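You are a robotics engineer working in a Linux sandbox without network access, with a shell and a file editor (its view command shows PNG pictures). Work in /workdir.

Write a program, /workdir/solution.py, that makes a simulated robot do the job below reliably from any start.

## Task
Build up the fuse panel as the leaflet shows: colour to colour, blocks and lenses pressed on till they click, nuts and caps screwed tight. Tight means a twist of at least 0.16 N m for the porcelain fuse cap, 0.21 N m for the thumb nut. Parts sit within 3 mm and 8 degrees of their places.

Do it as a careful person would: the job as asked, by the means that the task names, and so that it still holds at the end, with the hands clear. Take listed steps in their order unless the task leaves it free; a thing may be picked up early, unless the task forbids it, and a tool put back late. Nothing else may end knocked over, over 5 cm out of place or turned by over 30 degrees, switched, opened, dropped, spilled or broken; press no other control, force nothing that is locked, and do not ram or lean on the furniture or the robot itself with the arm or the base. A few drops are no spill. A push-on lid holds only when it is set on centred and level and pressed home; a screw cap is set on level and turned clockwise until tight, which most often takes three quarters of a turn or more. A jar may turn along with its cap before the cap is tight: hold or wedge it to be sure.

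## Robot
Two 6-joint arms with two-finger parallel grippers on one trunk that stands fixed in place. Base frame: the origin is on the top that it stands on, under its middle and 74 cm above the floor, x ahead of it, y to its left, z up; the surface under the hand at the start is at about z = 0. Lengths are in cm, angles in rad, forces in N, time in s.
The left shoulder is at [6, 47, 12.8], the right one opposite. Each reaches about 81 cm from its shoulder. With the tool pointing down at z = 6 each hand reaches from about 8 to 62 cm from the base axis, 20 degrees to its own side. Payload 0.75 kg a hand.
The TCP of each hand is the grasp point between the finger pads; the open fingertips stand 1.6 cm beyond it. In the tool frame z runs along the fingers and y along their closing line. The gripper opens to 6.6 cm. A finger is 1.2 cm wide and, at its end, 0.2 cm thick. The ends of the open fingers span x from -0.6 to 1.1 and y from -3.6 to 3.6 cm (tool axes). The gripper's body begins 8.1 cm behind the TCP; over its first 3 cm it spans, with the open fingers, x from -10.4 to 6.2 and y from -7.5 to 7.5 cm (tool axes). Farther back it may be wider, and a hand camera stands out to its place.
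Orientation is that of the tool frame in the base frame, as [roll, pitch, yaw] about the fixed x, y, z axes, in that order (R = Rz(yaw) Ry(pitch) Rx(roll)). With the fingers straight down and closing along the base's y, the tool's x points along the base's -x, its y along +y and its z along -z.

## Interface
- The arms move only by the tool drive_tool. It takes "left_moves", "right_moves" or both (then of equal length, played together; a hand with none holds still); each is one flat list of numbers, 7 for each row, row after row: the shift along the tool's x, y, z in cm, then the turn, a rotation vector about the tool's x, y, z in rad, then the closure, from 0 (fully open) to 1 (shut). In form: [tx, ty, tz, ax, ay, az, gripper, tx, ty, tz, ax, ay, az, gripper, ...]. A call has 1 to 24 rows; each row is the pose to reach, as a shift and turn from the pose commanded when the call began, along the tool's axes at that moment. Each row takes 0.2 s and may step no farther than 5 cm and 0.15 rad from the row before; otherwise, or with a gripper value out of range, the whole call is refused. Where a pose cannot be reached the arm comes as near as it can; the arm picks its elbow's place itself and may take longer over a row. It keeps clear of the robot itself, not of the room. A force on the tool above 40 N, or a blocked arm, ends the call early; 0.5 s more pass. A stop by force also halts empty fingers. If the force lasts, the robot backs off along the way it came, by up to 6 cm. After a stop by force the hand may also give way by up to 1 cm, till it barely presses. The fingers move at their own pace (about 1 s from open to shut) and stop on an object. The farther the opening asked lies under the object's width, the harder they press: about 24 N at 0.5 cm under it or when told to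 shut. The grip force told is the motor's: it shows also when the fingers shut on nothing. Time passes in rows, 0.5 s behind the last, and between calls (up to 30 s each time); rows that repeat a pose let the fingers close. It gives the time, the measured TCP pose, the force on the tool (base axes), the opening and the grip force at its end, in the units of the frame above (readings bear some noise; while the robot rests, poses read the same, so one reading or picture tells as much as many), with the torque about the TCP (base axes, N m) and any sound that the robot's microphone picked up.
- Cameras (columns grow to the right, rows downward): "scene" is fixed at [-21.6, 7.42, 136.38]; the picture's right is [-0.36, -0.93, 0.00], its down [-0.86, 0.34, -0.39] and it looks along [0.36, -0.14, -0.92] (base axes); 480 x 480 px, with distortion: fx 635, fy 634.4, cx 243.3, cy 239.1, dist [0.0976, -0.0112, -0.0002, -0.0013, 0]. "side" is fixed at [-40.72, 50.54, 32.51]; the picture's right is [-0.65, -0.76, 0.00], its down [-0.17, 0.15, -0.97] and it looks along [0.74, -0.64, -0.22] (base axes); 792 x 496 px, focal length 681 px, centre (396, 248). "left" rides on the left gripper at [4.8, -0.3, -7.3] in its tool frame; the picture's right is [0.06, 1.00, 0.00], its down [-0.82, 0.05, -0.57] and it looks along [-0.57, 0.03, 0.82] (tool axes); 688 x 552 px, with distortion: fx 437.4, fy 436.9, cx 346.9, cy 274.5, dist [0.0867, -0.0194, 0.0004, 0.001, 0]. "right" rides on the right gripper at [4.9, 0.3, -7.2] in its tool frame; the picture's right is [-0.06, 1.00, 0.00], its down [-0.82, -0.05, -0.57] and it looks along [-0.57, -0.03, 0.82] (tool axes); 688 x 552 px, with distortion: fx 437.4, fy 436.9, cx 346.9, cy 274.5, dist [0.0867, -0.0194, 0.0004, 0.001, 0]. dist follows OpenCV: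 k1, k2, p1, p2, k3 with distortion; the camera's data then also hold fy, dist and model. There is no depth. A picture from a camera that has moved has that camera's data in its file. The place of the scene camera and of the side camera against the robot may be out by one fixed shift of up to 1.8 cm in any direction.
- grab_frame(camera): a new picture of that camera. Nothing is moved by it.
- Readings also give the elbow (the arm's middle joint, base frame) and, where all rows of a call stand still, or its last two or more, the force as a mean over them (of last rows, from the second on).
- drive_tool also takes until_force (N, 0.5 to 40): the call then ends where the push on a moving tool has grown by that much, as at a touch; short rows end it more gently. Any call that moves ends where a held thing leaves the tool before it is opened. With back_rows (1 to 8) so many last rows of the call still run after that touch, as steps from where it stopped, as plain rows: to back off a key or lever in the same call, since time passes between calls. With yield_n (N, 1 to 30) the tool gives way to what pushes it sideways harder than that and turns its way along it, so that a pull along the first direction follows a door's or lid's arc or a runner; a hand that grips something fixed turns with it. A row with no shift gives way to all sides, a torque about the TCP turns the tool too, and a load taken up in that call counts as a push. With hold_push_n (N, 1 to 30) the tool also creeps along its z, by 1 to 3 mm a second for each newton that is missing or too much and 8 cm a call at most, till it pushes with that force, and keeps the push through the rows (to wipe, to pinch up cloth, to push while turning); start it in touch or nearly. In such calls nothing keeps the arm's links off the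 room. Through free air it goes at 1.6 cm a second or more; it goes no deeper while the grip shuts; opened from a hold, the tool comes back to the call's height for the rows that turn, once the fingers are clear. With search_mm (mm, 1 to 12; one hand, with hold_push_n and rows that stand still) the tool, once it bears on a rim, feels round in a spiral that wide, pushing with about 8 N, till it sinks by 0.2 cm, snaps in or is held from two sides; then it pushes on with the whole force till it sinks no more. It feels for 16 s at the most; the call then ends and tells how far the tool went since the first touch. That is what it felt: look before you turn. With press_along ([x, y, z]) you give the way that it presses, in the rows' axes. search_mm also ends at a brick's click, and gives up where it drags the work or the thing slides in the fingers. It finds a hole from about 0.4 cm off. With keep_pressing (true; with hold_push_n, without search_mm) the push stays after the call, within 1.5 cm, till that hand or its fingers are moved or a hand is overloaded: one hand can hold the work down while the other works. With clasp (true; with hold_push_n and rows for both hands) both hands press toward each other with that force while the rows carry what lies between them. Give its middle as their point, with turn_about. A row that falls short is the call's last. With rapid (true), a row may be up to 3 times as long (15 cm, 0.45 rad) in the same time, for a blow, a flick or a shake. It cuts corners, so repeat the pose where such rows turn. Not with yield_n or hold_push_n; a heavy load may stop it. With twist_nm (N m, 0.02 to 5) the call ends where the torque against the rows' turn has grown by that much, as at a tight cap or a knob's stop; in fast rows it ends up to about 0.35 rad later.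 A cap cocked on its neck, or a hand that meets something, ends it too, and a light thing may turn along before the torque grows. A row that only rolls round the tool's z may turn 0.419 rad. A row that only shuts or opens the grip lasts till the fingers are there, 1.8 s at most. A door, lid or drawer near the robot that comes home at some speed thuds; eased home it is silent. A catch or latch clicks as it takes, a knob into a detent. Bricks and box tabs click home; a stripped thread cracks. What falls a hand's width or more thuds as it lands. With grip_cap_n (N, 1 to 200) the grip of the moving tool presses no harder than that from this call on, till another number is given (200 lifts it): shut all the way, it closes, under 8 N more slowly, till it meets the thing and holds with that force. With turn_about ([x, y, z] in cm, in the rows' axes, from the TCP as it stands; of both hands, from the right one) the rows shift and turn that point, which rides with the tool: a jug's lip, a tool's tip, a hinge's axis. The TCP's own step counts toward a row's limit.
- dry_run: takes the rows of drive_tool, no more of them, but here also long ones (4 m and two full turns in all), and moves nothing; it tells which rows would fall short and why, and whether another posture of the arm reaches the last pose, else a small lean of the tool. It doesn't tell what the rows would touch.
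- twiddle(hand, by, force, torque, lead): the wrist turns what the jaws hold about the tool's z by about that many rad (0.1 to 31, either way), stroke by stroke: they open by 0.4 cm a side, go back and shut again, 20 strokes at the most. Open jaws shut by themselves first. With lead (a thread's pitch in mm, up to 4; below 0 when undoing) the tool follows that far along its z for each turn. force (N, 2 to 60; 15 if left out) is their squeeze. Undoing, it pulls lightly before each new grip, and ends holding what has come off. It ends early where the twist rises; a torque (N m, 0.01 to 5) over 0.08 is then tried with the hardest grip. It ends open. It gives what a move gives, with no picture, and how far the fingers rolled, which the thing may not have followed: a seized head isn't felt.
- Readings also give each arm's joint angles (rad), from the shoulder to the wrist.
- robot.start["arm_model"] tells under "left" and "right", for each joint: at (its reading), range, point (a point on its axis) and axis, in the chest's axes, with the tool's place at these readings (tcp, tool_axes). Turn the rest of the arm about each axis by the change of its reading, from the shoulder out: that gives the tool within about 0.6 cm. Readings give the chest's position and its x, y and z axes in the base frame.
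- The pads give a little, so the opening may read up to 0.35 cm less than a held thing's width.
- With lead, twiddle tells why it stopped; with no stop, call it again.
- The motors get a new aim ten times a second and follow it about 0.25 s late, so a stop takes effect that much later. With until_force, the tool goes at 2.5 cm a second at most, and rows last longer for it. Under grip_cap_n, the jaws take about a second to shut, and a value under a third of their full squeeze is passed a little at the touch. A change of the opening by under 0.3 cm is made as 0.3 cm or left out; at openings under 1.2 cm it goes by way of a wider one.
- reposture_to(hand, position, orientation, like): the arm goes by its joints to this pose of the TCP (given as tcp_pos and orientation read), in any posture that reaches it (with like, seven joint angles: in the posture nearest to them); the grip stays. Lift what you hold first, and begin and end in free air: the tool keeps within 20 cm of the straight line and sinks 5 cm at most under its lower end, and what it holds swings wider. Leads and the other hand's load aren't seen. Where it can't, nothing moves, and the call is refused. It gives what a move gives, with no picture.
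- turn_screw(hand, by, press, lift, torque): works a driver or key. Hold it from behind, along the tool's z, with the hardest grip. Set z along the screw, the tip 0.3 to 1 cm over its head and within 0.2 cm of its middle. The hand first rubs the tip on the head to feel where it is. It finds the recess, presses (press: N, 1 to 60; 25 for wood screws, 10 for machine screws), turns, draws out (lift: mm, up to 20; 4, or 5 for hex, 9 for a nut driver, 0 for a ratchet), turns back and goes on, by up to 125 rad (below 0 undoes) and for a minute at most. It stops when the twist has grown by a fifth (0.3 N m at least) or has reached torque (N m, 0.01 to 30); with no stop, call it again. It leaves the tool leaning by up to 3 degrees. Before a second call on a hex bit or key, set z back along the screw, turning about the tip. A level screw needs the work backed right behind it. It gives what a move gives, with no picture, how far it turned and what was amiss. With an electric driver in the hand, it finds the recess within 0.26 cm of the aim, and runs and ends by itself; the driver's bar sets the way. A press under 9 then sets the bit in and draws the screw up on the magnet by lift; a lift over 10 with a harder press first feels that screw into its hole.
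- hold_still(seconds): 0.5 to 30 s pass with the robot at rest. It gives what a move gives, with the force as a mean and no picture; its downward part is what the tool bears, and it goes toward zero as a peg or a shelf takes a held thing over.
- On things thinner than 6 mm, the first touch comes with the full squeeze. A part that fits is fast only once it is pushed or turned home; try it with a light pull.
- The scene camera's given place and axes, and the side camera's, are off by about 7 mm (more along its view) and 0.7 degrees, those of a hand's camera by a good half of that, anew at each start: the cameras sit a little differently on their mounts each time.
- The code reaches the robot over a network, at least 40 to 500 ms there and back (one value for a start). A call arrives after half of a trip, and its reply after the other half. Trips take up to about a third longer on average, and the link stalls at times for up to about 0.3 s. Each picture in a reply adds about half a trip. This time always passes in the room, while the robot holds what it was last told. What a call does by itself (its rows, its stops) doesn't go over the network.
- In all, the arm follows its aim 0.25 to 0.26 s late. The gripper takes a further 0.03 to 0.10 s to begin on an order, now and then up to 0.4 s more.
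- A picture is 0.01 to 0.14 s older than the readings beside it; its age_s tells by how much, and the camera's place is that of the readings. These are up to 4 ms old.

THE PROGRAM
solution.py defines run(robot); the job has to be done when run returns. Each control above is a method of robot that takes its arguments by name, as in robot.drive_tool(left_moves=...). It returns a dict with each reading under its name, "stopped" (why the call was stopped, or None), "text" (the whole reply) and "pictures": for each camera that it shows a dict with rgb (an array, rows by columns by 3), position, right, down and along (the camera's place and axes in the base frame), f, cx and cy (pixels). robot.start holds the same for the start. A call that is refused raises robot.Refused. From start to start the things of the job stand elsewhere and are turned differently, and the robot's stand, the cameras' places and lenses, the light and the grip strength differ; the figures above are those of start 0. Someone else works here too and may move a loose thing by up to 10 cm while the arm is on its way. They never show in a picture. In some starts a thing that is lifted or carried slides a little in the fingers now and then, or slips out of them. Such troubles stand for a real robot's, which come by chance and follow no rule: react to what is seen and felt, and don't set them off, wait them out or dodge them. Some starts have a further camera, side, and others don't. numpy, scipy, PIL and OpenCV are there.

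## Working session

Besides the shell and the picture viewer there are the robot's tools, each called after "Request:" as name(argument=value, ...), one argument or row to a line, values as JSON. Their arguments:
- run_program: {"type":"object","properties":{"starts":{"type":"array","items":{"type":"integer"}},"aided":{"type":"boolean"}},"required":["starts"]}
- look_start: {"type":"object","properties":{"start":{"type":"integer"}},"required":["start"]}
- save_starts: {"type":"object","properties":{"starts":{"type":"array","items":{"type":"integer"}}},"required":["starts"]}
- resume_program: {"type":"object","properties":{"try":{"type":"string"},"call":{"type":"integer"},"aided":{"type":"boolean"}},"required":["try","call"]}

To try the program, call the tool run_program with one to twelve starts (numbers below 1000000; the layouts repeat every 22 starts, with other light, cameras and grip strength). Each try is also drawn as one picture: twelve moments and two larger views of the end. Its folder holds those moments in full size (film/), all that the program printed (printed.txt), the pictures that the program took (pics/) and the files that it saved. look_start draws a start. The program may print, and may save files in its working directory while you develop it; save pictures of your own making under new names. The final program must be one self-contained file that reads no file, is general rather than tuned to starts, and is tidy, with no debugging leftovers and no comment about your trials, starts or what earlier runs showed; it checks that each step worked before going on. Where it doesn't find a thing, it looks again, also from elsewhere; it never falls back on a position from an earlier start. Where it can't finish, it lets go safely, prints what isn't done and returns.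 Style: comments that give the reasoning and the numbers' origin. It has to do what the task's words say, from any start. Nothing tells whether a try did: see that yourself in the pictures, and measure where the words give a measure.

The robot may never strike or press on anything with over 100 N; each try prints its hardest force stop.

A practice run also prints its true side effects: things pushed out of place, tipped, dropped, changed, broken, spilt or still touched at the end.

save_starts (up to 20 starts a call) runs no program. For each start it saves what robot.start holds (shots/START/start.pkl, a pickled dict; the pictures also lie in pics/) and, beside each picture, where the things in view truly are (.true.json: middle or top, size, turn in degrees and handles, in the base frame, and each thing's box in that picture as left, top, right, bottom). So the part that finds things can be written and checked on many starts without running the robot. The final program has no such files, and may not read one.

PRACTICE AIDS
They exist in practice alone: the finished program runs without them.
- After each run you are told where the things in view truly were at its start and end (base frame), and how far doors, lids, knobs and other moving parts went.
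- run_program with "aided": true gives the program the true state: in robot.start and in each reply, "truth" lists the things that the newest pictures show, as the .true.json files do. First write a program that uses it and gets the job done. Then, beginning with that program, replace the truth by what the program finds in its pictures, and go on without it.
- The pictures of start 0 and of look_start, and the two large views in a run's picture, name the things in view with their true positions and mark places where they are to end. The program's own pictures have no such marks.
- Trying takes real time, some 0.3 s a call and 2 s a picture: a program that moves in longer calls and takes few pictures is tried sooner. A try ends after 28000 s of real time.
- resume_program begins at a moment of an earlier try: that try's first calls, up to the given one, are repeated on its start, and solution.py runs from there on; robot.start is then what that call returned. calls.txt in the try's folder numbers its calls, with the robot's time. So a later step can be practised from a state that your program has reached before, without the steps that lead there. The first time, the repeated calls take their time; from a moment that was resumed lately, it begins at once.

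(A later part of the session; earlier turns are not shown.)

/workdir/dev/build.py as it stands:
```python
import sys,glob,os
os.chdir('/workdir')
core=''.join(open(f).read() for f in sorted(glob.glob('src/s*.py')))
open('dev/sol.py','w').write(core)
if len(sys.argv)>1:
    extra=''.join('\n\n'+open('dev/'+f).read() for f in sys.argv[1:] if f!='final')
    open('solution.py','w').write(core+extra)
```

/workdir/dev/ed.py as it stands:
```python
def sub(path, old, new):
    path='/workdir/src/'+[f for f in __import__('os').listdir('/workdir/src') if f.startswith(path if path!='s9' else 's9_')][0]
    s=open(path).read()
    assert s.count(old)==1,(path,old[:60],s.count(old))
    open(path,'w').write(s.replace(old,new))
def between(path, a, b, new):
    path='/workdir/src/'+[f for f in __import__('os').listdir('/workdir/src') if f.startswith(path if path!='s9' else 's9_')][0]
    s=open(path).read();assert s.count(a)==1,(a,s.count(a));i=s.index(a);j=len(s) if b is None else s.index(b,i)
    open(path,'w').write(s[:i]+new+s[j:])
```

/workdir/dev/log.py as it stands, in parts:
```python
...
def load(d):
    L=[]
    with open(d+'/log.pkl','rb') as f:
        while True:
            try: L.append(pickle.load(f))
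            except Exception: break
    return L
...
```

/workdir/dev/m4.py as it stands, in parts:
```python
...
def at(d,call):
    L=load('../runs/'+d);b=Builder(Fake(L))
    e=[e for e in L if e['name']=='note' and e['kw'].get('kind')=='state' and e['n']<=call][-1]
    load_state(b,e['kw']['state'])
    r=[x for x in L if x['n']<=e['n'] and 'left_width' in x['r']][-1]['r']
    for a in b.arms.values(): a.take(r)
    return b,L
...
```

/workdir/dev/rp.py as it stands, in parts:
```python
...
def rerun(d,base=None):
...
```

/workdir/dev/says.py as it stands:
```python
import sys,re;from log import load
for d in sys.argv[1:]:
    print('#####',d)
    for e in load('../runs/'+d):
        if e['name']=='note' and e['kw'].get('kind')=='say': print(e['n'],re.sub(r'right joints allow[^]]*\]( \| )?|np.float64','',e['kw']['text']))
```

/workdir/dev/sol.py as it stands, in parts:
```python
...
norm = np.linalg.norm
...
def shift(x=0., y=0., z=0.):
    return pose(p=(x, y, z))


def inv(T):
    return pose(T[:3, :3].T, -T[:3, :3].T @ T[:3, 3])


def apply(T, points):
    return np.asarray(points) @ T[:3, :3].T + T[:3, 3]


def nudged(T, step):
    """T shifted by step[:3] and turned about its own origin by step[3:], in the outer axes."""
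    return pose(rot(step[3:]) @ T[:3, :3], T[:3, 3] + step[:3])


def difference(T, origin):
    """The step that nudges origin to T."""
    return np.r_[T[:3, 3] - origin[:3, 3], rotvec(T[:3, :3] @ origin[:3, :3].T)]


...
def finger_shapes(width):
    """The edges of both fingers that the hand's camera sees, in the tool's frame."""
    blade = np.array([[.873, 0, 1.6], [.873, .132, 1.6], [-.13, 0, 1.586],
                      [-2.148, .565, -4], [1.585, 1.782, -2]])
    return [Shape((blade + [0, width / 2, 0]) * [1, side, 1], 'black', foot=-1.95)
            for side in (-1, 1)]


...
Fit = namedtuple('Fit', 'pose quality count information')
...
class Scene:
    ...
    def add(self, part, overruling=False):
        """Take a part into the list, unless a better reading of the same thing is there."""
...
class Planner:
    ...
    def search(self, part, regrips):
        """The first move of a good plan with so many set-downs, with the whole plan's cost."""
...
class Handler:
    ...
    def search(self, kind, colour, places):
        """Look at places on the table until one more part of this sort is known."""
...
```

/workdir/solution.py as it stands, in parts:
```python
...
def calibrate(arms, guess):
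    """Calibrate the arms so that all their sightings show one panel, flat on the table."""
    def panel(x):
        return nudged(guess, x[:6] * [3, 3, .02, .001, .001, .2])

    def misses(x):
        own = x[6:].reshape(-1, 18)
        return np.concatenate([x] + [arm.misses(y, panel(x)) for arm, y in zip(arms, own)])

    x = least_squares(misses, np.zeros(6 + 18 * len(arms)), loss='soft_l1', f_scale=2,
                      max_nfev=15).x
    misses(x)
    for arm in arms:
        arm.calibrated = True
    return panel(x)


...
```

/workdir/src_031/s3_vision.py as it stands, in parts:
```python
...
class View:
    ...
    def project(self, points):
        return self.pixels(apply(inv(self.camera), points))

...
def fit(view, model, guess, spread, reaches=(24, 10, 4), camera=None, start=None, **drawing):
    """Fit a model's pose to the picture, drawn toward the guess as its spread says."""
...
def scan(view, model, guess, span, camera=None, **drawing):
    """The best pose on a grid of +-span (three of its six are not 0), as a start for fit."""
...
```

```bash
cd /workdir/dev; cmp ../solution.py ../keep/solution_031.py && echo final-in-place; python3 says.py 032_start120 | awk '/@@ screw/{exit} {print}' | cut -c1-210 | grep -v "choose\|inspect\|picked" | head -90
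```

```text
final-in-place
##### 032_start120
93 survey [(12, (0.87)), (12, (0.86))] [ 28.29 -16.67  -0.  ] grey cover 0.90, orange lens 0.84, orange lens 0.86, brass nut 0.97, red ring 0.83, brass nut 0.98, red cartridge 0.84, green ring 0.94, blue ring 0
93 @@ job ('block', 'blue') call 93 t 159.0
98  search block blue [ 35.6  -38.59]
115  refit [ 1.18 -0.    2.42] [0.35 0.92 1.25] 0.88 w 4.50
118  refit [ 1.15 -0.    2.42] [-0.24  0.05 -1.8 ] 0.70 w 4.50
132  refit [0.24 0.   2.78] [-0.88  2.07  0.53] 0.59 w 1.40
132 @@ install ('block', 'blue') call 132 t 239.4
134  refit [0.25 0.   2.77] [ 0.06 -0.12 -0.18] 0.61 w 1.40
134  aim [ 0.51 -0.97  0.78  0.36  0.15  0.04] 0.87 398
135    slide 0.30 {'until_force': 12} part [-10.88   2.66   2.25] tilt 0.2 q6 1.073 F [-2.2, -2.9, -0.2] tw -0.057 w 1.40/28 
137    settle 0.05  part [-10.75   2.58   2.27] tilt 0.5 q6 1.079 F [-2.6, -2.3, 0.3] tw -0.068 w 1.40/28 
138    slide 0.20 {'until_force': 8} part [-10.91   2.63   1.57] tilt 0.4 q6 1.070 F [-1.4, -1.5, 3.1] tw 0.092 w 1.40/28 
139    press 10.00 1.20  part [-10.97   2.66   1.54] tilt 0.7 q6 1.072 F [-0.6, -1.9, 13.9] tw 0.037 w 1.40/28 
140    press 13.00 1.20  part [-10.97   2.66   1.54] tilt 0.7 q6 1.072 F [-1.6, -1.7, 14.2] tw 0.005 w 1.40/28 
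141    press 16.00 1.20  part [-10.98   2.67   1.53] tilt 1.1 q6 1.072 F [-1.9, -3.0, 17.7] tw -0.041 w 1.40/28 
142    press 19.00 1.20  part [-10.92   2.61   1.4 ] tilt 1.2 q6 1.072 F [-2.9, -5.0, 20.7] tw -0.047 w 1.40/28 heard: snap
143    press 1.50 1.00  part [-10.91   2.61   1.41] tilt 0.9 q6 1.072 F [-3.9, -2.9, 0.8] tw -0.025 w 1.40/28 
144    set_opening 2.29  tips [-10.94   2.82   2.56] tilt 0.9 q6 1.072 F [-3.1, -2.1, 0.3] tw -0.004 w 2.23/0 
145    slide 0.30  tips [-10.78   2.73   6.02] tilt 0.3 q6 1.070 F [1.1, 4.8, -1.4] tw 0.018 w 2.30/0 
145  fasten block False -> True
147  seated block [ 0.01 -0.09  0.1 ] tilt 0.7 q 0.74 True truth ([(array([0.09, 0.08]), 0, [1.5, 3.6])], [27.7, -16.6], -88.0)
147 @@ job ('block', 'green') call 147 t 264.2
160  refit [0.3  1.04 1.45] [-0.28  0.42  1.77] 0.81 w 1.98
162  refit [0.3  1.04 1.45] [ 0.05 -0.04  0.45] 0.83 w 1.98
182  refit [1.   0.   2.31] [-0.03 -0.04 -0.18] 0.87 w 4.50
185  refit [ 0.96 -0.01  2.43] [-0.43  1.27 -0.54] 0.71 w 4.50
204  refit [0.33 0.01 2.74] [0.52 0.7  0.64] 0.60 w 1.40
204 @@ install ('block', 'green') call 204 t 354.1
206  refit [0.33 0.   2.73] [-0.02 -0.08 -0.35] 0.58 w 1.40
206  aim [ 0.62 -0.62 -0.56  0.07 -0.01  0.02] 0.87 368
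207    slide 0.30 {'until_force': 12} part [10.82  2.6   2.66] tilt 0.1 q6 0.696 F [-1.0, -0.7, 0.9] tw 0.049 w 1.40/28 
208    slide  part [10.85  2.5   2.35] tilt 0.3 q6 0.695 F [-1.1, -1.1, -1.8] tw 0.023 w 1.40/28 
209    settle 0.05  part [10.83  2.59  2.35] tilt 0.2 q6 0.693 F [-1.9, -2.6, 0.8] tw 0.058 w 1.40/28 
210    slide 0.20 {'until_force': 8} part [10.7   2.72  1.53] tilt 0.2 q6 0.696 F [-2.4, -1.0, 3.6] tw 0.021 w 1.40/28 
211    press 10.00 1.20  part [10.66  2.74  1.51] tilt 0.3 q6 0.696 F [-4.3, -3.0, 12.3] tw 0.048 w 1.40/28 
212    press 13.00 1.20  part [10.66  2.74  1.51] tilt 0.3 q6 0.696 F [-4.7, -2.8, 16.4] tw -0.001 w 1.40/28 
213    press 16.00 1.20  part [10.65  2.74  1.49] tilt 0.3 q6 0.696 F [-3.5, -3.2, 18.9] tw 0.036 w 1.40/28 
214    press 19.00 1.20  part [10.71  2.66  1.39] tilt 0.2 q6 0.696 F [-5.3, -4.7, 20.6] tw 0.019 w 1.40/27 heard: snap
215    press 1.50 1.00  part [10.75  2.57  1.41] tilt 0.2 q6 0.696 F [-3.0, -2.4, 0.7] tw -0.054 w 1.40/28 
216    set_opening 2.29  tips [10.85  2.98  2.55] tilt 0.4 q6 0.698 F [-1.6, -1.9, 1.3] tw 0.028 w 2.27/0 
217    slide 0.30  tips [10.85  2.87  6.68] tilt 0.3 q6 0.700 F [-1.3, 0.2, -2.3] tw 0.000 w 2.30/0 
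217  fasten block False -> True
219  seated block [-0.01 -0.08  0.07] tilt 0.9 q 0.72 True truth ([(array([0.05, 0.11]), 0, [1.5, 3.6])], [27.7, -16.6], -89.0)
219 @@ job ('ring', 'green') call 219 t 379.3
234  refit [-0.11  0.05  1.86] [ 0.52 -1.02 -0.6 ] 0.66 w 2.34
236  refit [-0.11  0.05  1.86] [-0.06  0.06 -0.11] 0.72 w 2.34
249  refit [0.36 0.   2.59] [-0.23 -1.11 -1.07] 0.62 w 2.34
249 @@ install ('ring', 'green') call 249 t 447.4
251  refit [0.36 0.   2.59] [ 0.08 -0.06  0.09] 0.60 w 2.34
251  aim [-1.36  0.04  0.69  0.02 -0.06  0.09] 0.83 355
252    slide 0.30 {'until_force': 12} part [-6.49  3.11  4.84] tilt 0.6 q6 0.216 F [-0.9, -2.0, 0.9] tw 0.056 w 2.34/28 
253    slide  part [-6.48  3.01  4.34] tilt 0.0 q6 0.218 F [-1.9, -3.5, -0.4] tw 0.017 w 2.34/28 
253    settle 0.05  part [-6.48  3.01  4.34] tilt 0.0 q6 0.218 F [-1.9, -3.5, -0.4] tw 0.017 w 2.34/28 
254    slide 0.20 {'until_force': 8} part [-6.52  3.01  3.68] tilt 0.1 q6 0.218 F [-0.2, 0.3, 1.3] tw 0.058 w 2.34/28 STOP 4 force
255    press 9.00 {'search_mm': 4} part [-6.52  3.05  3.71] tilt 3.7 q6 0.178 F [-0.3, 6.5, 8.3] tw 0.079 w 2.34/28 the right tool went since the first touch: [-0.15, -0.26, 0.04]
257    slide 0.30  part [-6.29  2.93  8.82] tilt 2.9 q6 0.182 F [-1.9, -1.0, -2.4] tw -0.007 w 2.34/28 
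258  refit [0.36 0.   2.58] [ 0.   -0.06 -0.02] 0.59 w 2.34
258  aim [ 0.42  0.46  0.66  0.09 -0.04 -0.04] 0.82 356
259    slide 0.30 {'until_force': 12} part [-6.68  3.15  4.76] tilt 0.6 q6 0.211 F [-2.9, -3.0, -0.8] tw -0.002 w 2.34/28 
260    slide  part [-6.72  3.22  4.47] tilt 0.6 q6 0.216 F [-0.6, -0.8, -0.1] tw -0.007 w 2.34/28 
261    slide  part [-6.73  3.18  4.46] tilt 0.7 q6 0.216 F [2.2, 3.0, 1.7] tw -0.012 w 2.34/28 
262    slide  part [-6.48  3.07  4.44] tilt 0.1 q6 0.216 F [-1.2, -1.0, -0.5] tw 0.026 w 2.34/28 
264    settle 0.05  part [-6.5   2.92  4.47] tilt 0.3 q6 0.216 F [-2.7, -2.9, -1.7] tw -0.049 w 2.34/28 
265    slide 0.20 {'until_force': 8} part [-6.58  3.08  3.94] tilt 0.1 q6 0.216 F [-0.7, -1.5, -0.4] tw 0.036 w 2.34/28 STOP 3 force
266    press 9.00 {'search_mm': 4} part [-6.29  2.97  3.7 ] tilt 3.1 q6 0.171 F [5.9, 15.5, 7.3] tw -0.020 w 2.34/28 the right tool went since the first touch: [-0.26, -0.44, -0.18]
268    slide 0.30  part [-6.18  2.81  8.74] tilt 2.3 q6 0.175 F [0.4, 1.5, -2.2] tw -0.056 w 2.34/28 
269  refit [0.32 0.   2.53] [-0.45 -0.47 -4.57] 0.57 w 2.34
269  aim [-0.82 -1.04  0.36  0.04 -0.09 -0.01] 0.83 356
270    slide 0.30 {'until_force': 12} part [-6.63  3.18  4.92] tilt 0.9 q6 0.215 F [-2.5, -4.9, -0.2] tw 0.007 w 2.34/28 
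271    slide  part [-6.52  2.96  4.33] tilt 0.2 q6 0.202 F [-1.0, -1.5, 0.5] tw -0.002 w 2.34/28 
271    settle 0.05  part [-6.52  2.96  4.33] tilt 0.2 q6 0.202 F [-1.0, -1.5, 0.5] tw -0.002 w 2.34/28 
272    slide 0.20 {'until_force': 8} part [-6.38  2.91  3.84] tilt 0.5 q6 0.202 F [-2.4, -2.3, -1.2] tw 0.050 w 2.34/28 STOP 3 force
273    press 9.00 {'search_mm': 4} part [-6.34  2.95  3.78] tilt 1.6 q6 0.176 F [-3.3, 0.2, 12.3] tw -0.004 w 2.30/28 the right tool went since the first touch: [-0.08, -0.19, -0.01]
275    slide 0.30  part [-6.38  2.95  8.82] tilt 1.3 q6 0.182 F [3.1, 4.3, -0.6] tw -0.031 w 2.30/28 
275 TROUBLE the green ring does not go into its place ['build1', 'build', 'install', 'insert']
278  refit [0.3  0.01 2.53] [-0.16 -0.01 -0.43] 0.60 w 2.30
283  empty_hands
288  seated ring [-0.01 -0.01 -0.08] tilt 0.3 q 0.15 True truth ([], [27.6, -16.8], -88.0)
292  seated ring [ 0.04 -0.05 -0.27] tilt 1.2 q 0.16 True truth ([], [27.6, -16.8], -88.0)
295  seated ring [-0.03 -0.02 -0.07] tilt 0.2 q 0.20 True truth ([], [27.6, -16.8], -88.0)
302  refit [0.49 0.   2.52] [ 1.08 -0.98 -0.87] 0.61 w 2.30
302 @@ install ('ring', 'green') call 302 t 590.2
304  refit [0.5 0.  2.5] [ 0.1  -0.14  0.07] 0.62 w 2.30
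304  aim [-0.76  0.73  0.5   0.08 -0.01 -0.03] 0.83 345
305    slide 0.30 {'until_force': 12} part [-6.59  3.09  4.99] tilt 0.6 q6 0.197 F [-0.1, -1.4, -0.2] tw 0.057 w 2.30/28 
306    slide  part [-6.45  3.04  4.25] tilt 0.1 q6 0.199 F [-0.3, -2.0, 0.9] tw 0.043 w 2.30/28 
307    settle 0.05  part [-6.49  2.97  4.23] tilt 0.1 q6 0.199 F [-2.6, -3.3, 1.1] tw -0.019 w 2.30/28 
308    slide 0.20 {'until_force': 8} part [-6.53  3.    3.79] tilt 0.2 q6 0.197 F [0.1, -0.2, 1.3] tw 0.057 w 2.30/28 STOP 3 force
309    press 9.00 {'search_mm': 4} part [-6.51  3.03  3.78] tilt 3.3 q6 0.166 F [-1.8, 5.2, 8.0] tw -0.025 w 2.30/29 the right tool went since the first touch: [-0.14, -0.25, 0.03]Traceback (most recent call last):
  File "/workdir/dev/says.py", line 5, in <module>
    if e['name']=='note' and e['kw'].get('kind')=='say': print(e['n'],re.sub(r'right joints allow[^]]*\]( \| )?|np.float64','',e['kw']['text']))
                                                         ~~~~~^^^^^^^^^^^^^^^^^^^^^^^^^^^^^^^^^^^^^^^^^^^^^^^^^^^^^^^^^^^^^^^^^^^^^^^^^^^^^^^^^^
BrokenPipeError: [Errno 32] Broken pipe
```

```bash
cd /workdir/dev; cat state.py; cat m4.py; python3 says.py 032_start120 | tail -22 | cut -c1-200
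```

```text
def dump_state(b,label):
    d={k:v for k,v in b.__dict__.items() if k not in('robot','arms','scene','arm','load')}
    part=lambda p:dict(p.__dict__)
    st=dict(arms={h:{k:(tuple(v) if k=='fingers' and v is not None else v) for k,v in a.__dict__.items() if k not in('robot','reply')} for h,a in b.arms.items()},
        panel=b.scene.panel,built=[part(p) for p in b.scene.built],loose=[part(p) for p in b.scene.loose],votes=__import__('zlib').compress(b.scene.votes.tobytes(),1),
        own={k:v for k,v in d.items() if isinstance(v,(int,float,str,np.ndarray))})
    b.robot.note(kind='state',label=label,state=st);return st
def mkpart(p): return Part(**{('top' if k=='screws' else k):v for k,v in p.items()})
def load_state(b,st):
    for h,a in b.arms.items():
        a.__dict__.update(st['arms'][h]);a.fingers=a.fingers and Fit(*a.fingers)
    b.scene.panel=st['panel'];b.scene.built=[mkpart(p) for p in st['built']];b.scene.loose=[mkpart(p) for p in st['loose']]
    b.scene.votes=np.frombuffer(__import__('zlib').decompress(st['votes']),np.int16).reshape(4,*GRID).copy();b.__dict__.update(st['own'])
from rp import *
def at(d,call):
    L=load('../runs/'+d);b=Builder(Fake(L))
    e=[e for e in L if e['name']=='note' and e['kw'].get('kind')=='state' and e['n']<=call][-1]
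    load_state(b,e['kw']['state'])
    r=[x for x in L if x['n']<=e['n'] and 'left_width' in x['r']][-1]['r']
    for a in b.arms.values(): a.take(r)
    return b,L
def show(b,T,name='t.png',extra=[]):
    h=np.maximum(T.known,0);u=b.scene.unknown_heights()
    im=np.dstack([np.clip(h*25,0,255),np.clip(h*12,0,255),np.clip(u*25,0,255)]).astype(np.uint8)
    for p in extra: im[cells(p)]=(0,255,0)
    cv2.imwrite('../v/'+name,cv2.resize(im[::-1,::-1],None,fx=1.6,fy=1.6,interpolation=cv2.INTER_NEAREST))
if __name__=='__main__':
    b,L=at('012_start9',900)
    print([(str(p),p.waist,p.pose[:3,2],round(p.score,2)) for p in b.scene.loose],b.scene.panel[:3,3],yaw_of(b.scene.panel))
    p=b.candidates('cap','white')[0];P=Planner(b.scene,b.arms,p);show(b,P.terrain,extra=[p.points])
    print(P.picks(p))
    for arm,heading,turn in product((P.left,P.right),closing_headings(p),(0,QUARTER,-QUARTER)):
        turning = rot(-turn * attitude(heading)[:, 1])
        if turn and (turning @ p.pose[:3, 2])[2] < p.pose[2, 2] + .5: continue
        for tilt in (-np.sign(turn) * np.radians([35, 45, 55]) if turn else np.radians([0, 20, -20, 35, -35])):
            R=attitude(heading,tilt);tool=pose(R,p.waist-R@[PAD,0,TIP-.8]);q=inverse(arm.shoulder,tool)
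            f,bd=arm_points(arm,q,6.) if q is not None else (None,None)
            print(arm.hand,round(np.degrees(heading)),round(turn,1),round(np.degrees(tilt)),q,q is not None and ('%.2f %.2f %.2f'%(arm.leeway(q).min(),sunk(f,P.terrain.close),sunk(bd,P.terrain.near))))
811    stroke tips [-10.55  -4.45   4.97] tilt 0.2 q6 -2.808 F [-1.3, -3.0, -2.8] tw -0.265 w 2.66/28 STOP 3 torque grew by the amount asked [(array([-0.05,  0.08]), 0, [4.9, 6.4])]
812      d 2 - tips [-10.55  -4.46   4.97] tilt 0.2 q6 -2.808 F [-1.5, -3.1, -3.0] tw 0.143 w 2.66/28  M [0.35, 0.05, 0.12] | P [27.6, -16.8, 3.0] yaw -88.0 tilt 0 z [0.0, 6.0] g 0/5.9 r 0/5.9 b 0/5.9
813      d 2 - tips [-10.55  -4.46   4.97] tilt 0.3 q6 -2.789 F [-1.1, -2.2, -1.7] tw 0.311 w 2.66/29  M [0.32, 0.07, 0.29] | P [27.6, -16.8, 3.0] yaw -88.0 tilt 0 z [0.0, 6.0] g 0/5.9 r 0/5.9 b 0/5.9
814      d 2 - tips [-10.55  -4.47   4.97] tilt 0.3 q6 -2.759 F [1.0, 1.4, -1.7] tw 0.366 w 2.66/28  M [0.23, 0.19, 0.35] | P [27.6, -16.8, 3.0] yaw -88.0 tilt 0 z [0.0, 6.0] g 0/5.9 r 0/5.9 b 0/5.9 N
815      d 2 - tips [-10.56  -4.47   4.97] tilt 0.3 q6 -2.742 F [0.7, 0.9, -0.2] tw 0.425 w 2.66/28  M [0.21, 0.18, 0.41] | P [27.6, -16.8, 3.0] yaw -88.0 tilt 0 z [0.0, 6.0] g 0/5.9 r 0/5.9 b 0/5.9 N
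815    tighten True 0.40 0.14 0.31 0.37 0.42 tips [-10.56  -4.47   4.97] tilt 0.3 q6 -2.742 F [0.7, 0.9, -0.2] tw 0.425 w 2.66/28 
816      d 1 - tips [-10.55  -4.35   4.97] tilt 0.1 q6 -2.719 F [-0.4, -1.1, 0.1] tw 0.048 w 4.36/1  M [0.13, -0.02, 0.04] | P [27.6, -16.8, 3.0] yaw -88.0 tilt 0 z [0.0, 6.0] g 0/5.9 r 0/5.9 b 0/5.9 
817      d 7 - tips [-10.43  -4.36   9.02] tilt 0.5 q6 -2.719 F [0.3, 0.3, -1.3] tw 0.048 w 4.36/0  M [-0.03, 0.04, 0.05] | P [27.6, -16.8, 3.0] yaw -88.0 tilt 0 z [0.0, 6.0] g 0/5.9 r 0/5.9 b 0/5.9 N
817  fasten nut False -> True
818      d 4 - tips [-10.67  -4.4    8.73] tilt 0.2 q6 -2.683 F [-0.9, -2.0, -0.2] tw 0.039 w 4.36/0  M [-0.02, -0.02, 0.04] | P [27.6, -16.8, 3.0] yaw -88.0 tilt 0 z [0.0, 6.0] g 0/5.9 r 0/5.9 b 0/5.
819  seated nut [0.03 0.11 0.53] tilt 1.0 q 0.74 False truth ([(array([-0.05,  0.08]), 0, [4.9, 6.4])], [27.6, -16.8], -88.0)
820      d 20 - tips [-10.76  -4.13   8.66] tilt 0.6 q6 -0.319 F [-0.4, 0.5, 1.0] tw 0.059 w 4.36/0  M [-0.01, 0.04, 0.06] | P [27.6, -16.8, 3.0] yaw -88.0 tilt 0 z [0.0, 6.0] g 0/5.9 r 0/5.9 b 0/5.9 
821      d 22 - tips [-10.68  -3.96   8.51] tilt 0.6 q6 2.021 F [-0.7, -1.9, -0.1] tw -0.058 w 4.36/0  M [0.02, -0.06, -0.06] | P [27.6, -16.8, 3.0] yaw -88.0 tilt 0 z [0.0, 6.0] g 0/5.9 r 0/5.9 b 0/5
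822  seated nut [0.04 0.08 0.46] tilt 0.3 q 0.75 False truth ([(array([-0.05,  0.08]), 0, [4.9, 6.4])], [27.6, -16.8], -88.0)
823      d 20 - tips [-10.88  -4.45   8.61] tilt 0.5 q6 -0.302 F [-2.5, -5.0, -1.0] tw -0.066 w 4.36/0  M [0.06, -0.07, -0.07] | P [27.6, -16.8, 3.0] yaw -88.0 tilt 0 z [0.0, 6.0] g 0/5.9 r 0/5.9 b 0/
824      d 14 - tips [-10.99  -4.46   8.62] tilt 0.5 q6 -1.634 F [1.3, 1.3, 0.1] tw -0.042 w 4.36/0  M [-0.03, 0.03, -0.04] | P [27.6, -16.8, 3.0] yaw -88.0 tilt 0 z [0.0, 6.0] g 0/5.9 r 0/5.9 b 0/5.9
825  seated nut [0.05 0.09 0.53] tilt 0.3 q 0.73 False truth ([(array([-0.05,  0.08]), 0, [4.9, 6.4])], [27.6, -16.8], -88.0)
825 TROUBLE the brass nut is not home in its place ['_run_code', '<module>', 'run', 'build1', 'build']
825 FAILED Job(kind='nut', colour='brass', place=(-10.8, -4.2))
825  empty_hands
826      d 20 - tips [22.15  2.89 23.41] tilt 1.4 q6 -0.213 F [4.5, 0.7, 2.1] tw 0.057 w 4.36/0  M [0.0, -0.09, 0.05] | P [27.6, -16.8, 3.0] yaw -88.0 tilt 0 z [0.0, 6.0] g 0/5.9 r 0/5.9 b 0/5.9 N [23
827      d 5 - tips [25.11  1.19 24.18] tilt 1.5 q6 -0.045 F [0.7, 1.5, 1.8] tw 0.009 w 4.36/0  M [-0.06, 0.1, 0.02] | P [27.6, -16.8, 3.0] yaw -88.0 tilt 0 z [0.0, 6.0] g 0/5.9 r 0/5.9 b 0/5.9 N [23.
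```

```bash
cd /workdir/dev; cat rp.py; python3 build.py; cat > q1.py <<'EOF'
from m4 import *
import sys,glob,os
np.set_printoptions(precision=3,suppress=True,linewidth=200)
for d in ['032_start120']+sorted(os.path.basename(x) for x in glob.glob('../runs/02[1-8]_start*') if os.path.exists(x+'/log.pkl')):
    try:
        L=load('../runs/'+d)
        e=[e for e in L if e['name']=='note' and e['kw'].get('kind')=='state'][0]
    except Exception as ex: continue
    a=e['kw']['state']['arms']['right'];f=Fit(*a['fingers'])
    ws=[]
    import re
    for x in L:
        if x['name']=='note' and x['kw'].get('kind')=='say' and 'hold' in x['kw']['text'][:9]:
            w=float(re.search(r' w ([\d.]+)',x['kw']['text'])[1])
            if w<3.3: ws.append(w)
    print(d,'fingers',difference(f.pose,np.eye(4)),'q %.2f'%f.quality,'mount',difference(a['mount'],a['given_mount']),'nut w',np.round(np.percentile(ws,[10,50,90]),2) if ws else '')
EOF
timeout 400 python3 q1.py
```

```text
from data import *
import pickle,zlib
exec(open('state.py').read())
class Lazy:
    def __init__(s,arm,e,reply,note): s.arm,s.e,s.reply,s.note,s.n=arm,e,reply,note,e['n']
    def view(s):
        s.arm.take(s.reply);c=dict(s.e['r']['pictures'][s.arm.hand]);c['rgb']=rgb(c);v=View(s.arm,c);v.n=s.n;v.note=s.note;v.truth=s.e['r'].get('truth');return v
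def rerun(d,base=None):
    L=load('../runs/'+d);b=Handler(Fake(L));V=[];note={};reply=L[0]['r']
    states=[e['kw']['state'] for e in (load('../runs/'+base) if base else L) if e['name']=='note' and e['kw'].get('kind')=='state']
    if states: load_state(b,states[0])
    for e in L[1:]:
        if 'left_width' in e['r']: reply=e['r']
        if e['name']=='note' and e['kw'].get('kind')!='say': note=e['kw']
        if e['name']=='grab_frame': V.append(Lazy(b.arms[e['kw']['camera']],e,reply,note));note={}
    return L,b,V,states
def held_overlay(v,held,half=2.6,out=260,**kw):
    return overlay(v,in_air(held.model),v.tool@held.pose,apply(v.tool@held.pose,[0,0,KINDS[held.kind].height/2]),half,out,**kw)
def recal(b,d):
    c,P=pickle.load(open(f'/tmp/cal_{d}.pkl','rb'))
    for h,a in b.arms.items(): a.offset,a.flex,a.mount=c[h]
    b.scene.panel=P
def noted(d,kind,base=None):
    """(view, note) for notes that follow their picture"""
    L,b,V,S=rerun(d,base);byn={lz.n:lz for lz in V};last=None
    for e in L:
        if e['name']=='grab_frame': last=byn[e['n']]
        if e['name']=='note' and e['kw'].get('kind')==kind: yield last,e['kw'],b
032_start120 fingers [-0.197 -0.017  0.887 -0.    -0.001 -0.008] q 0.87 mount [ 0.082  0.022 -0.236  0.    -0.    -0.003] nut w [2.56 2.59 2.7 ]
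021_start93 fingers [ 1.35  -0.252 -0.841  0.003  0.004  0.001] q 0.87 mount [-1.344  0.215  0.904 -0.006 -0.004 -0.001] nut w 
021_start95 fingers [-0.082  0.24   0.069 -0.006 -0.001  0.002] q 0.87 mount [ 0.059 -0.224 -0.086  0.004  0.002 -0.003] nut w [2.69 2.81 2.84]
021_start97 fingers [-0.305  0.024  0.253  0.001  0.007 -0.005] q 0.88 mount [ 0.357 -0.028 -0.221 -0.002 -0.008  0.004] nut w [2.69 2.77 2.86]
023_start1 fingers [-0.202 -0.158  0.237 -0.004  0.004 -0.001] q 0.87 mount [ 0.183  0.15  -0.184  0.    -0.002  0.   ] nut w 
023_start12 fingers [-0.081  0.058 -0.119 -0.002 -0.001 -0.001] q 0.88 mount [ 0.051 -0.064  0.105 -0.     0.003  0.   ] nut w 
023_start17 fingers [ 0.054 -0.171 -0.019  0.     0.007 -0.01 ] q 0.87 mount [-0.019  0.193  0.059 -0.001 -0.008  0.009] nut w 
023_start4 fingers [ 0.111  0.304 -0.174  0.001  0.001 -0.002] q 0.88 mount [-0.097 -0.345  0.143 -0.003 -0.002 -0.001] nut w 
023_start9 fingers [ 0.161  0.172  0.336 -0.003 -0.     0.001] q 0.87 mount [-0.165 -0.179 -0.357  0.001  0.001 -0.002] nut w 
023_start97 fingers [-0.305  0.024  0.253  0.001  0.007 -0.005] q 0.88 mount [ 0.356 -0.019 -0.226 -0.002 -0.008  0.004] nut w 
024_start95 fingers [-0.082  0.24   0.069 -0.006 -0.001  0.002] q 0.87 mount [ 0.059 -0.224 -0.086  0.004  0.002 -0.003] nut w 
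025_start95 fingers [-0.082  0.24   0.069 -0.006 -0.001  0.002] q 0.87 mount [ 0.059 -0.224 -0.086  0.004  0.002 -0.003] nut w 
026_start95 fingers [-0.082  0.24   0.069 -0.006 -0.001  0.002] q 0.87 mount [ 0.059 -0.224 -0.086  0.004  0.002 -0.003] nut w 
027_start12 fingers [-0.081  0.058 -0.119 -0.002 -0.001 -0.001] q 0.88 mount [ 0.058 -0.065  0.113 -0.     0.002  0.   ] nut w 
027_start7 fingers [ 0.523 -0.173 -0.342  0.001  0.011 -0.005] q 0.87 mount [-0.46   0.171  0.392 -0.003 -0.013  0.004] nut w 
028_start11 fingers [-0.019  0.15  -0.02   0.    -0.003 -0.006] q 0.87 mount [-0.042 -0.137  0.002 -0.002  0.005  0.006] nut w [2.69 2.69 2.81]
028_start16 fingers [-0.038  0.532 -0.339 -0.003 -0.002 -0.004] q 0.87 mount [ 0.001 -0.511  0.324  0.001  0.004  0.003] nut w [2.72 2.81 2.81]
028_start3 fingers [-0.584  0.518 -0.195 -0.003  0.005  0.   ] q 0.88 mount [ 0.594 -0.523  0.213  0.001 -0.004 -0.001] nut w [2.69 2.69 2.81]
```

```bash
cd /workdir/dev; cat > q2.py <<'EOF'
from m4 import *
import sys,time
np.set_printoptions(precision=3,suppress=True,linewidth=200)
import scipy.optimize as so
def cal(arms,guess,nfev=15,loss='soft_l1',init=False):
    def panel(x): return nudged(guess, x[:6] * [3, 3, .02, .001, .001, .2])
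    def misses(x):
        own = x[6:].reshape(-1, 18)
        return np.concatenate([x] + [arm.misses(y, panel(x)) for arm, y in zip(arms, own)])
    x0=np.zeros(6+18*len(arms))
    if init:
        for i,a in enumerate(arms): x0[6+18*i+12:6+18*i+18]=difference(inv(a.fingers.pose)@a.given_mount,a.given_mount)/[.4,.4,.4,.01,.01,.01]
    r=so.least_squares(misses,x0,loss=loss,f_scale=2,max_nfev=nfev);m=misses(r.x)
    return panel(r.x),r,m
for d in sys.argv[1:]:
    b,L=at(d,200);arms=list(b.arms.values());g=b.scene.panel.copy();a=arms[0]
    tp=[t for t in L[0]['r'].get('truth',[]) if t['name']=='fuse panel']
    print(d,'truth',tp and tp[0]['centre'],'fingers',difference(a.fingers.pose,np.eye(4))[:3],'sd',np.sqrt(np.diag(np.linalg.inv(a.fingers.information)))[:3])
    for kw in (dict(),dict(nfev=100),dict(init=True),dict(init=True,nfev=100),dict(loss='linear')):
        t=time.time();P,r,m=cal(arms,g,**kw)
        print(' ',kw,'cost %.1f nfev %d st %d'%(r.cost,r.nfev,r.status),'mount',difference(a.mount,a.given_mount)[:3],'P',P[:2,3],'fres',m[42:48].round(1),'off',a.offset,'%.0fs'%(time.time()-t))
EOF
timeout 550 python3 q2.py 032_start120 028_start3
```

```text
032_start120 truth [27.7, -16.6, 3.0] fingers [-0.197 -0.017  0.887] sd [0.005 0.008 0.015]
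  {} cost 76.1 nfev 15 st 0 mount [ 0.172  0.059 -1.02 ] P [ 27.952 -16.618] fres [ 1.5 -1.5  5.8  0.8 -0.4 -0.1] off [ 0.028  0.003  0.004 -0.058 -0.041 -0.084] 3s
  {'nfev': 100} cost 43.4 nfev 23 st 2 mount [ 0.153  0.049 -0.876] P [ 28.129 -16.626] fres [ 1.3 -0.5 -1.1  0.1 -0.5  0.3] off [ 0.026  0.005 -0.003 -0.059 -0.035 -0.087] 5s
  {'init': True} cost 107.8 nfev 15 st 0 mount [ 0.178  0.07  -0.859] P [ 28.113 -16.623] fres [ 0.5 -2.2 -1.5 -0.8 -0.1  1. ] off [ 0.023  0.002 -0.    -0.056 -0.036 -0.084] 3s
  {'init': True, 'nfev': 100} cost 43.4 nfev 24 st 2 mount [ 0.153  0.049 -0.876] P [ 28.129 -16.626] fres [ 1.3 -0.5 -1.1  0.1 -0.5  0.3] off [ 0.026  0.005 -0.003 -0.059 -0.035 -0.087] 4s
  {'loss': 'linear'} cost 48.2 nfev 6 st 2 mount [ 0.155  0.048 -0.871] P [ 28.109 -16.597] fres [ 1.3 -0.6 -1.3  0.2 -0.5  0.3] off [ 0.026  0.005 -0.003 -0.059 -0.036 -0.086] 1s
028_start3 truth [16.0, -12.3, 3.0] fingers [-0.584  0.518 -0.195] sd [0.005 0.008 0.012]
  {} cost 46.8 nfev 15 st 0 mount [ 0.595 -0.524  0.232] P [ 16.026 -12.243] fres [ 1.1  0.2 -0.6  0.3 -0.1  0.3] off [-0.005 -0.001  0.009  0.019 -0.02  -0.051] 3s
  {'nfev': 100} cost 46.7 nfev 18 st 2 mount [ 0.595 -0.524  0.231] P [ 16.027 -12.245] fres [ 1.1  0.2 -0.6  0.3 -0.1  0.3] off [-0.005 -0.001  0.009  0.019 -0.02  -0.051] 4s
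  {'init': True} cost 46.7 nfev 15 st 2 mount [ 0.595 -0.524  0.231] P [ 16.027 -12.245] fres [ 1.1  0.2 -0.6  0.3 -0.1  0.3] off [-0.005 -0.001  0.009  0.019 -0.02  -0.051] 4s
  {'init': True, 'nfev': 100} cost 46.7 nfev 15 st 2 mount [ 0.595 -0.524  0.231] P [ 16.027 -12.245] fres [ 1.1  0.2 -0.6  0.3 -0.1  0.3] off [-0.005 -0.001  0.009  0.019 -0.02  -0.051] 3s
  {'loss': 'linear'} cost 51.2 nfev 7 st 2 mount [ 0.594 -0.524  0.235] P [ 16.027 -12.241] fres [ 1.2  0.2 -0.8  0.3 -0.1  0.3] off [-0.005 -0.001  0.009  0.019 -0.02  -0.051] 1s
```

```bash
cd /workdir/dev; grep -n "def overlay" -A22 data.py; cat > q3.py <<'EOF'
from m4 import *
np.set_printoptions(precision=3,suppress=True,linewidth=200)
L,b,V,S=rerun('032_start120');a=b.arms['right']
own=[lz.view() for lz in V if lz.n<=93 and lz.arm is a]
print(len(own),[round(v.width,2) for v in own])
view=copy(own[0]);view.rgb=np.mean([v.rgb for v in own],axis=0).astype(np.uint8)
model=finger_shapes(view.width);drawing=dict(camera=a.given_mount,behind='any',hidden=view.rim)
fits=[]
for corner in product((-.6,0,.6),repeat=3):
    start=scan(view,model,shift(*corner),np.array([.6,.6,.6,0,0,0]),**drawing)
    f=fit(view,model,np.eye(4),[.5]*3+[.006]*3,(16,10,6,4,3),start=start,spacing=4,**drawing);fits.append(f)
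for f in sorted(fits,key=lambda f:-f.quality)[:27:2]: print('%.3f %d'%(f.quality,f.count),difference(f.pose,np.eye(4)))
ims=[]
for T in (a.fingers.pose,a.given_mount@inv(a.mount)):
    im=cv2.resize(np.clip(view.rgb[:,:,::-1].astype(float)*1.8,0,255).astype(np.uint8),None,fx=2,fy=2,interpolation=cv2.INTER_CUBIC)
    for s in model:
        uv=view.project(apply(inv(a.given_mount)@T,s.points)) if False else None
    ims.append(im)
cv2.imwrite('../v/fing120.png',ims[0])
EOF
timeout 500 python3 q3.py; grep -n "class View" -A60 ../src/s3_vision.py | head -90
```

```text
21:def overlay(v,model,T,c=None,half=3,out=270,camera=None,**kw):
22-    im,M=crop(v,T[:3,3] if c is None else c,half,out);l=outline(v,model,inv(v.camera if camera is None else camera)@T,spacing=4,**kw)
23-    if l:
24-        for p in l.uv@M[:,:2].T+M[:,2]: cv2.circle(im,tuple(np.round(p*16).astype(int)),14,(255,0,255),-1,cv2.LINE_AA,4)
25-    return im
75:class View:
76-    """A hand camera's picture, freed of distortion, with the arm's readings at the time."""
77-
78-    def __init__(self, arm, picture):
79-        self.arm, self.read, self.joints, self.width = arm, arm.read, arm.joints, arm.width
80-        self.f, self.centre = picture['f'], np.array([picture['cx'], picture['cy']])
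81-        self.size = picture['rgb'].shape[1::-1]
82-        maps = straightening(self.size, self.f, picture.get('fy', self.f), *self.centre,
83-                             tuple(picture.get('dist', np.zeros(5))))
84-        rgb = cv2.remap(picture['rgb'], *maps, cv2.INTER_CUBIC, borderMode=cv2.BORDER_REPLICATE)
85-        self.rgb = cv2.GaussianBlur(rgb, (0, 0), .7)
86-        self.rim = ~self.inside(np.stack(maps, -1), 1)
87-        self.refresh()
88-
89-    def refresh(self):
90-        """Work out the camera's place and what the fingers hide from the arm's calibration."""
91-        self.tool = self.arm.corrected(self.read, self.joints)
92-        self.camera = self.tool @ self.arm.mount
93-        self.gain, self.known_classes = self.arm.gain, None
94-        hidden = self.rim.astype(np.uint8)
95-        for hull in finger_screens(self.width):
96-            uv = self.pixels(apply(inv(self.arm.mount), hull))
97-            cv2.fillConvexPoly(hidden, cv2.convexHull(np.round(uv).astype(np.int32)), 1)
98-        margin = 7 if self.arm.calibrated else 41
99-        self.hidden = cv2.dilate(hidden, np.ones((margin, margin), np.uint8)) > 0
100-
101-    @property
102-    def classes(self):
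103-        if self.known_classes is None:
104-            self.known_classes = classify(self.rgb * self.gain)
105-        return self.known_classes
106-
107-    def shows(self, *colours):
108-        return np.isin(self.classes, [COLOUR_INDEX[name] for name in colours]) & ~self.hidden
109-
110-    def window(self, point, radius):
111-        """The part of the view round a point in the room, which is quicker to work on."""
112-        seen = apply(inv(self.camera), point)
113-        half = radius * self.f * norm(seen) / max(seen[2], 1) ** 2 + 12
114-        uv = self.pixels(seen)
115-        u0, v0 = np.clip(uv - half, 0, np.array(self.size) - 12).astype(int)
116-        u1, v1 = np.clip(uv + half, [u0 + 12, v0 + 12], self.size).astype(int)
117-        part = copy(self)
118-        part.centre, part.size = self.centre - [u0, v0], (u1 - u0, v1 - v0)
119-        part.rgb, part.rim, part.hidden, part.known_classes = (
120-            None if picture is None else picture[v0:v1, u0:u1]
121-            for picture in (self.rgb, self.rim, self.hidden, self.known_classes))
122-        return part
123-
124-    def pixels(self, in_camera):
125-        return in_camera[..., :2] / np.maximum(in_camera[..., 2:], .5) * self.f + self.centre
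126-
127-    def project(self, points):
128-        return self.pixels(apply(inv(self.camera), points))
129-
130-    def inside(self, uv, margin=0):
131-        return ((uv >= margin) & (uv <= np.array(self.size) - 1 - margin)).all(-1)
132-
133-    def sees(self, points):
134-        uv = self.project(np.atleast_2d(points))
135-        ok = self.inside(uv)Traceback (most recent call last):
  File "/workdir/dev/q3.py", line 3, in <module>
    L,b,V,S=rerun('032_start120');a=b.arms['right']
            ~~~~~^^^^^^^^^^^^^^^^
  File "/workdir/dev/rp.py", line 15, in rerun
    if e['name']=='grab_frame': V.append(Lazy(b.arms[e['kw']['camera']],e,reply,note));note={}
                                              ~~~~~~^^^^^^^^^^^^^^^^^^^
KeyError: 'scene'
```

```bash
cd /workdir/dev; cat > q4.py <<'EOF'
from m4 import *
import sys,time,glob,os
np.set_printoptions(precision=2,suppress=True,linewidth=200)
import scipy.optimize as so
def cal(arms,guess,stages):
    def panel(x): return nudged(guess, x[:6] * [3, 3, .02, .001, .001, .2])
    def misses(x):
        own = x[6:].reshape(-1, 18)
        return np.concatenate([x] + [arm.misses(y, panel(x)) for arm, y in zip(arms, own)])
    x=np.zeros(6+18*len(arms));n=[]
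    for loss,nfev in stages:
        r=so.least_squares(misses,x,loss=loss,f_scale=2,max_nfev=nfev);x=r.x;n.append(r.nfev)
    misses(x)
    return '%.1f %s gap %.2f/%.2f'%(r.cost,n,*[norm(difference(a.given_mount@inv(a.mount),a.fingers.pose)[:3]) for a in arms])
seen=set();k=int(sys.argv[1])
ds=sorted((os.path.basename(x) for x in glob.glob('../runs/0[123]*_start*') if os.path.exists(x+'/log.pkl')),reverse=True)
ds=[d for d in ds if int(d[:3])>=17]
todo=[]
for d in ds:
    s=d.split('start')[1]
    if s in seen or os.path.getsize('../runs/'+d+'/log.pkl')<2e7: continue
    seen.add(s);todo.append(d)
for d in todo[k::2]:
    try: b,L=at(d,200)
    except Exception as e: continue
    arms=list(b.arms.values());g=b.scene.panel.copy();g[:2,3]+=[.7,-.5]
    used='%.2f/%.2f'%tuple(norm(difference(a.given_mount@inv(a.mount),a.fingers.pose)[:3]) for a in arms)
    print(d,'used',used,'| 15:',cal(arms,g,[('soft_l1',15)]),'| 100:',cal(arms,g,[('soft_l1',100)]),'| two:',cal(arms,g,[('linear',30),('soft_l1',60)]),flush=True)
EOF
(OMP_NUM_THREADS=1 timeout 330 python3 q4.py 0 > /tmp/q40.txt 2>&1 &) ; OMP_NUM_THREADS=1 timeout 330 python3 q4.py 1 > /tmp/q41.txt 2>&1; sleep 5; cat /tmp/q40.txt /tmp/q41.txt
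```

```text
032_start120 used 0.66/0.10 | 15: 142.2 [15] gap 0.45/0.09 | 100: 43.5 [25] gap 0.03/0.02 | two: 43.5 [6, 4] gap 0.03/0.02
028_start16 used 0.01/0.02 | 15: 43.2 [15] gap 0.01/0.01 | 100: 42.9 [20] gap 0.01/0.01 | two: 42.9 [7, 4] gap 0.01/0.01
027_start7 used 0.02/0.02 | 15: 25.8 [13] gap 0.02/0.02 | 100: 25.8 [13] gap 0.02/0.02 | two: 25.8 [6, 5] gap 0.02/0.02
021_start97 used 0.01/0.02 | 15: 41.9 [15] gap 0.02/0.02 | 100: 41.9 [18] gap 0.02/0.02 | two: 41.9 [6, 5] gap 0.02/0.02
021_start93 used 0.06/0.03 | 15: 34.5 [15] gap 0.03/0.03 | 100: 31.6 [20] gap 0.02/0.02 | two: 31.6 [6, 3] gap 0.02/0.02
018_start86 used 0.01/0.03 | 15: 40.5 [15] gap 0.01/0.03 | 100: 37.0 [20] gap 0.02/0.02 | two: 37.0 [6, 4] gap 0.02/0.02
018_start84 used 0.03/0.02 | 15: 40.3 [15] gap 0.03/0.01 | 100: 40.3 [19] gap 0.03/0.01 | two: 40.3 [6, 6] gap 0.03/0.01
018_start82 used 0.03/0.03 | 15: 50.8 [15] gap 0.05/0.03 | 100: 47.3 [22] gap 0.03/0.03 | two: 47.3 [6, 5] gap 0.03/0.03
018_start80 used 0.03/0.04 | 15: 36.6 [15] gap 0.03/0.03 | 100: 36.6 [18] gap 0.03/0.03 | two: 36.6 [6, 4] gap 0.03/0.03
018_start78 used 0.01/0.01 | 15: 75.2 [15] gap 0.08/0.11 | 100: 33.4 [27] gap 0.02/0.01 | two: 33.4 [6, 4] gap 0.02/0.01
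018_start70 used 0.02/0.06 | 15: 79.6 [15] gap 0.02/0.04 | 100: 63.0 [21] gap 0.02/0.03 | two: 63.0 [10, 4] gap 0.02/0.03
017_start58 used 0.03/0.02 | 15: 59.8 [13] gap 0.03/0.01 | 100: 59.8 [13] gap 0.03/0.01 | two: 59.8 [6, 5] gap 0.03/0.01
017_start54 used 0.30/0.24 | 15: 216.7 [15] gap 0.35/0.22 | 100: 41.7 [24] gap 0.04/0.01 | two: 41.7 [6, 4] gap 0.04/0.01
017_start50 used 0.01/0.02 | 15: 30.8 [15] gap 0.02/0.01 | 100: 30.8 [17] gap 0.02/0.01 | two: 30.8 [6, 4] gap 0.02/0.01
017_start46 used 0.02/0.01 | 15: 33.6 [15] gap 0.02/0.01 | 100: 33.6 [15] gap 0.02/0.01 | two: 33.6 [6, 6] gap 0.02/0.01
028_start3 used 0.02/0.02 | 15: 46.8 [15] gap 0.02/0.02 | 100: 46.8 [16] gap 0.02/0.02 | two: 46.8 [6, 4] gap 0.02/0.02
028_start11 used 0.02/0.02 | 15: 33.0 [15] gap 0.02/0.06 | 100: 24.3 [22] gap 0.02/0.02 | two: 24.3 [7, 4] gap 0.02/0.02
027_start12 used 0.01/0.02 | 15: 34.5 [15] gap 0.01/0.03 | 100: 34.2 [19] gap 0.01/0.02 | two: 34.2 [7, 4] gap 0.01/0.02
021_start95 used 0.01/0.00 | 15: 23.4 [15] gap 0.01/0.01 | 100: 23.4 [15] gap 0.01/0.01 | two: 23.4 [5, 3] gap 0.01/0.01
018_start87 used 0.02/0.00 | 15: 55.5 [15] gap 0.04/0.02 | 100: 30.2 [23] gap 0.01/0.01 | two: 30.2 [8, 4] gap 0.01/0.01
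018_start85 used 0.01/0.02 | 15: 38.0 [15] gap 0.02/0.02 | 100: 33.3 [20] gap 0.01/0.01 | two: 33.3 [6, 4] gap 0.01/0.01
018_start83 used 0.02/0.01 | 15: 73.6 [15] gap 0.09/0.04 | 100: 36.8 [24] gap 0.01/0.02 | two: 36.8 [7, 4] gap 0.01/0.02
018_start81 used 0.04/0.03 | 15: 254.2 [15] gap 0.65/0.11 | 100: 53.9 [24] gap 0.09/0.03 | two: 53.9 [7, 5] gap 0.09/0.03
018_start79 used 0.01/0.01 | 15: 22.8 [15] gap 0.02/0.01 | 100: 22.8 [15] gap 0.02/0.01 | two: 22.8 [5, 3] gap 0.02/0.01
018_start75 used 0.01/0.03 | 15: 63.2 [15] gap 0.02/0.07 | 100: 49.5 [23] gap 0.01/0.02 | two: 49.5 [6, 4] gap 0.01/0.02
017_start63 used 0.01/0.01 | 15: 24.0 [15] gap 0.01/0.01 | 100: 23.8 [18] gap 0.01/0.01 | two: 23.8 [8, 5] gap 0.01/0.01
017_start55 used 0.08/0.02 | 15: 62.0 [15] gap 0.08/0.01 | 100: 33.3 [23] gap 0.02/0.01 | two: 33.3 [6, 4] gap 0.02/0.01
017_start52 used 0.03/0.01 | 15: 45.2 [15] gap 0.03/0.03 | 100: 44.5 [19] gap 0.03/0.01 | two: 44.5 [6, 4] gap 0.03/0.01
017_start49 used 0.02/0.03 | 15: 29.2 [14] gap 0.02/0.02 | 100: 29.2 [14] gap 0.02/0.02 | two: 29.2 [7, 6] gap 0.02/0.02
017_start45 used 0.02/0.04 | 15: 54.1 [15] gap 0.02/0.03 | 100: 54.1 [17] gap 0.02/0.03 | two: 54.1 [6, 4] gap 0.02/0.03
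```

```bash
cd /workdir/dev; cat > e31.py <<'EOF'
from ed import *
sub('s4','''    x = least_squares(misses, np.zeros(6 + 18 * len(arms)), loss='soft_l1', f_scale=2,
                      max_nfev=15).x
''','''    # The loss that discounts outliers is slow to converge from afar, so plain squares come first.
    x = np.zeros(6 + 18 * len(arms))
    for loss in ('linear', 'soft_l1'):
        x = least_squares(misses, x, loss=loss, f_scale=2, max_nfev=60).x
''')
EOF
PYTHONPATH=. python3 e31.py; python3 build.py; cat > q5.py <<'EOF'
from m4 import *
b,L=at('032_start120',200);arms=list(b.arms.values())
for sel in (arms[:1],arms):
    P=calibrate(sel,b.scene.panel);print(P[:3,3].round(2),[round(norm(difference(a.given_mount@inv(a.mount),a.fingers.pose)[:3]),3) for a in sel])
EOF
python3 q5.py; python3 build.py final; cd ..; diff keep/solution_031.py solution.py; awk 'length>100' solution.py | wc -l; python3 -c "import solution; print('ok')"; cp solution.py keep/solution_033.py; rm -rf src_033; cp -r src src_033; grep -n "max_nfev" solution.py; grep -niE "#.*(start [0-9]|trial|earlier run|debug|todo)" solution.py
```

```text
[ 28.82 -17.23   0.1 ] [np.float64(0.024)]
[ 28.13 -16.63   0.08] [np.float64(0.033), np.float64(0.023)]
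915,916c915,918
<     x = least_squares(misses, np.zeros(6 + 18 * len(arms)), loss='soft_l1', f_scale=2,
<                       max_nfev=15).x
---
>     # The loss that discounts outliers is slow to converge from afar, so plain squares come first.
>     x = np.zeros(6 + 18 * len(arms))
>     for loss in ('linear', 'soft_l1'):
>         x = least_squares(misses, x, loss=loss, f_scale=2, max_nfev=60).x
0
ok
918:        x = least_squares(misses, x, loss=loss, f_scale=2, max_nfev=60).x
```

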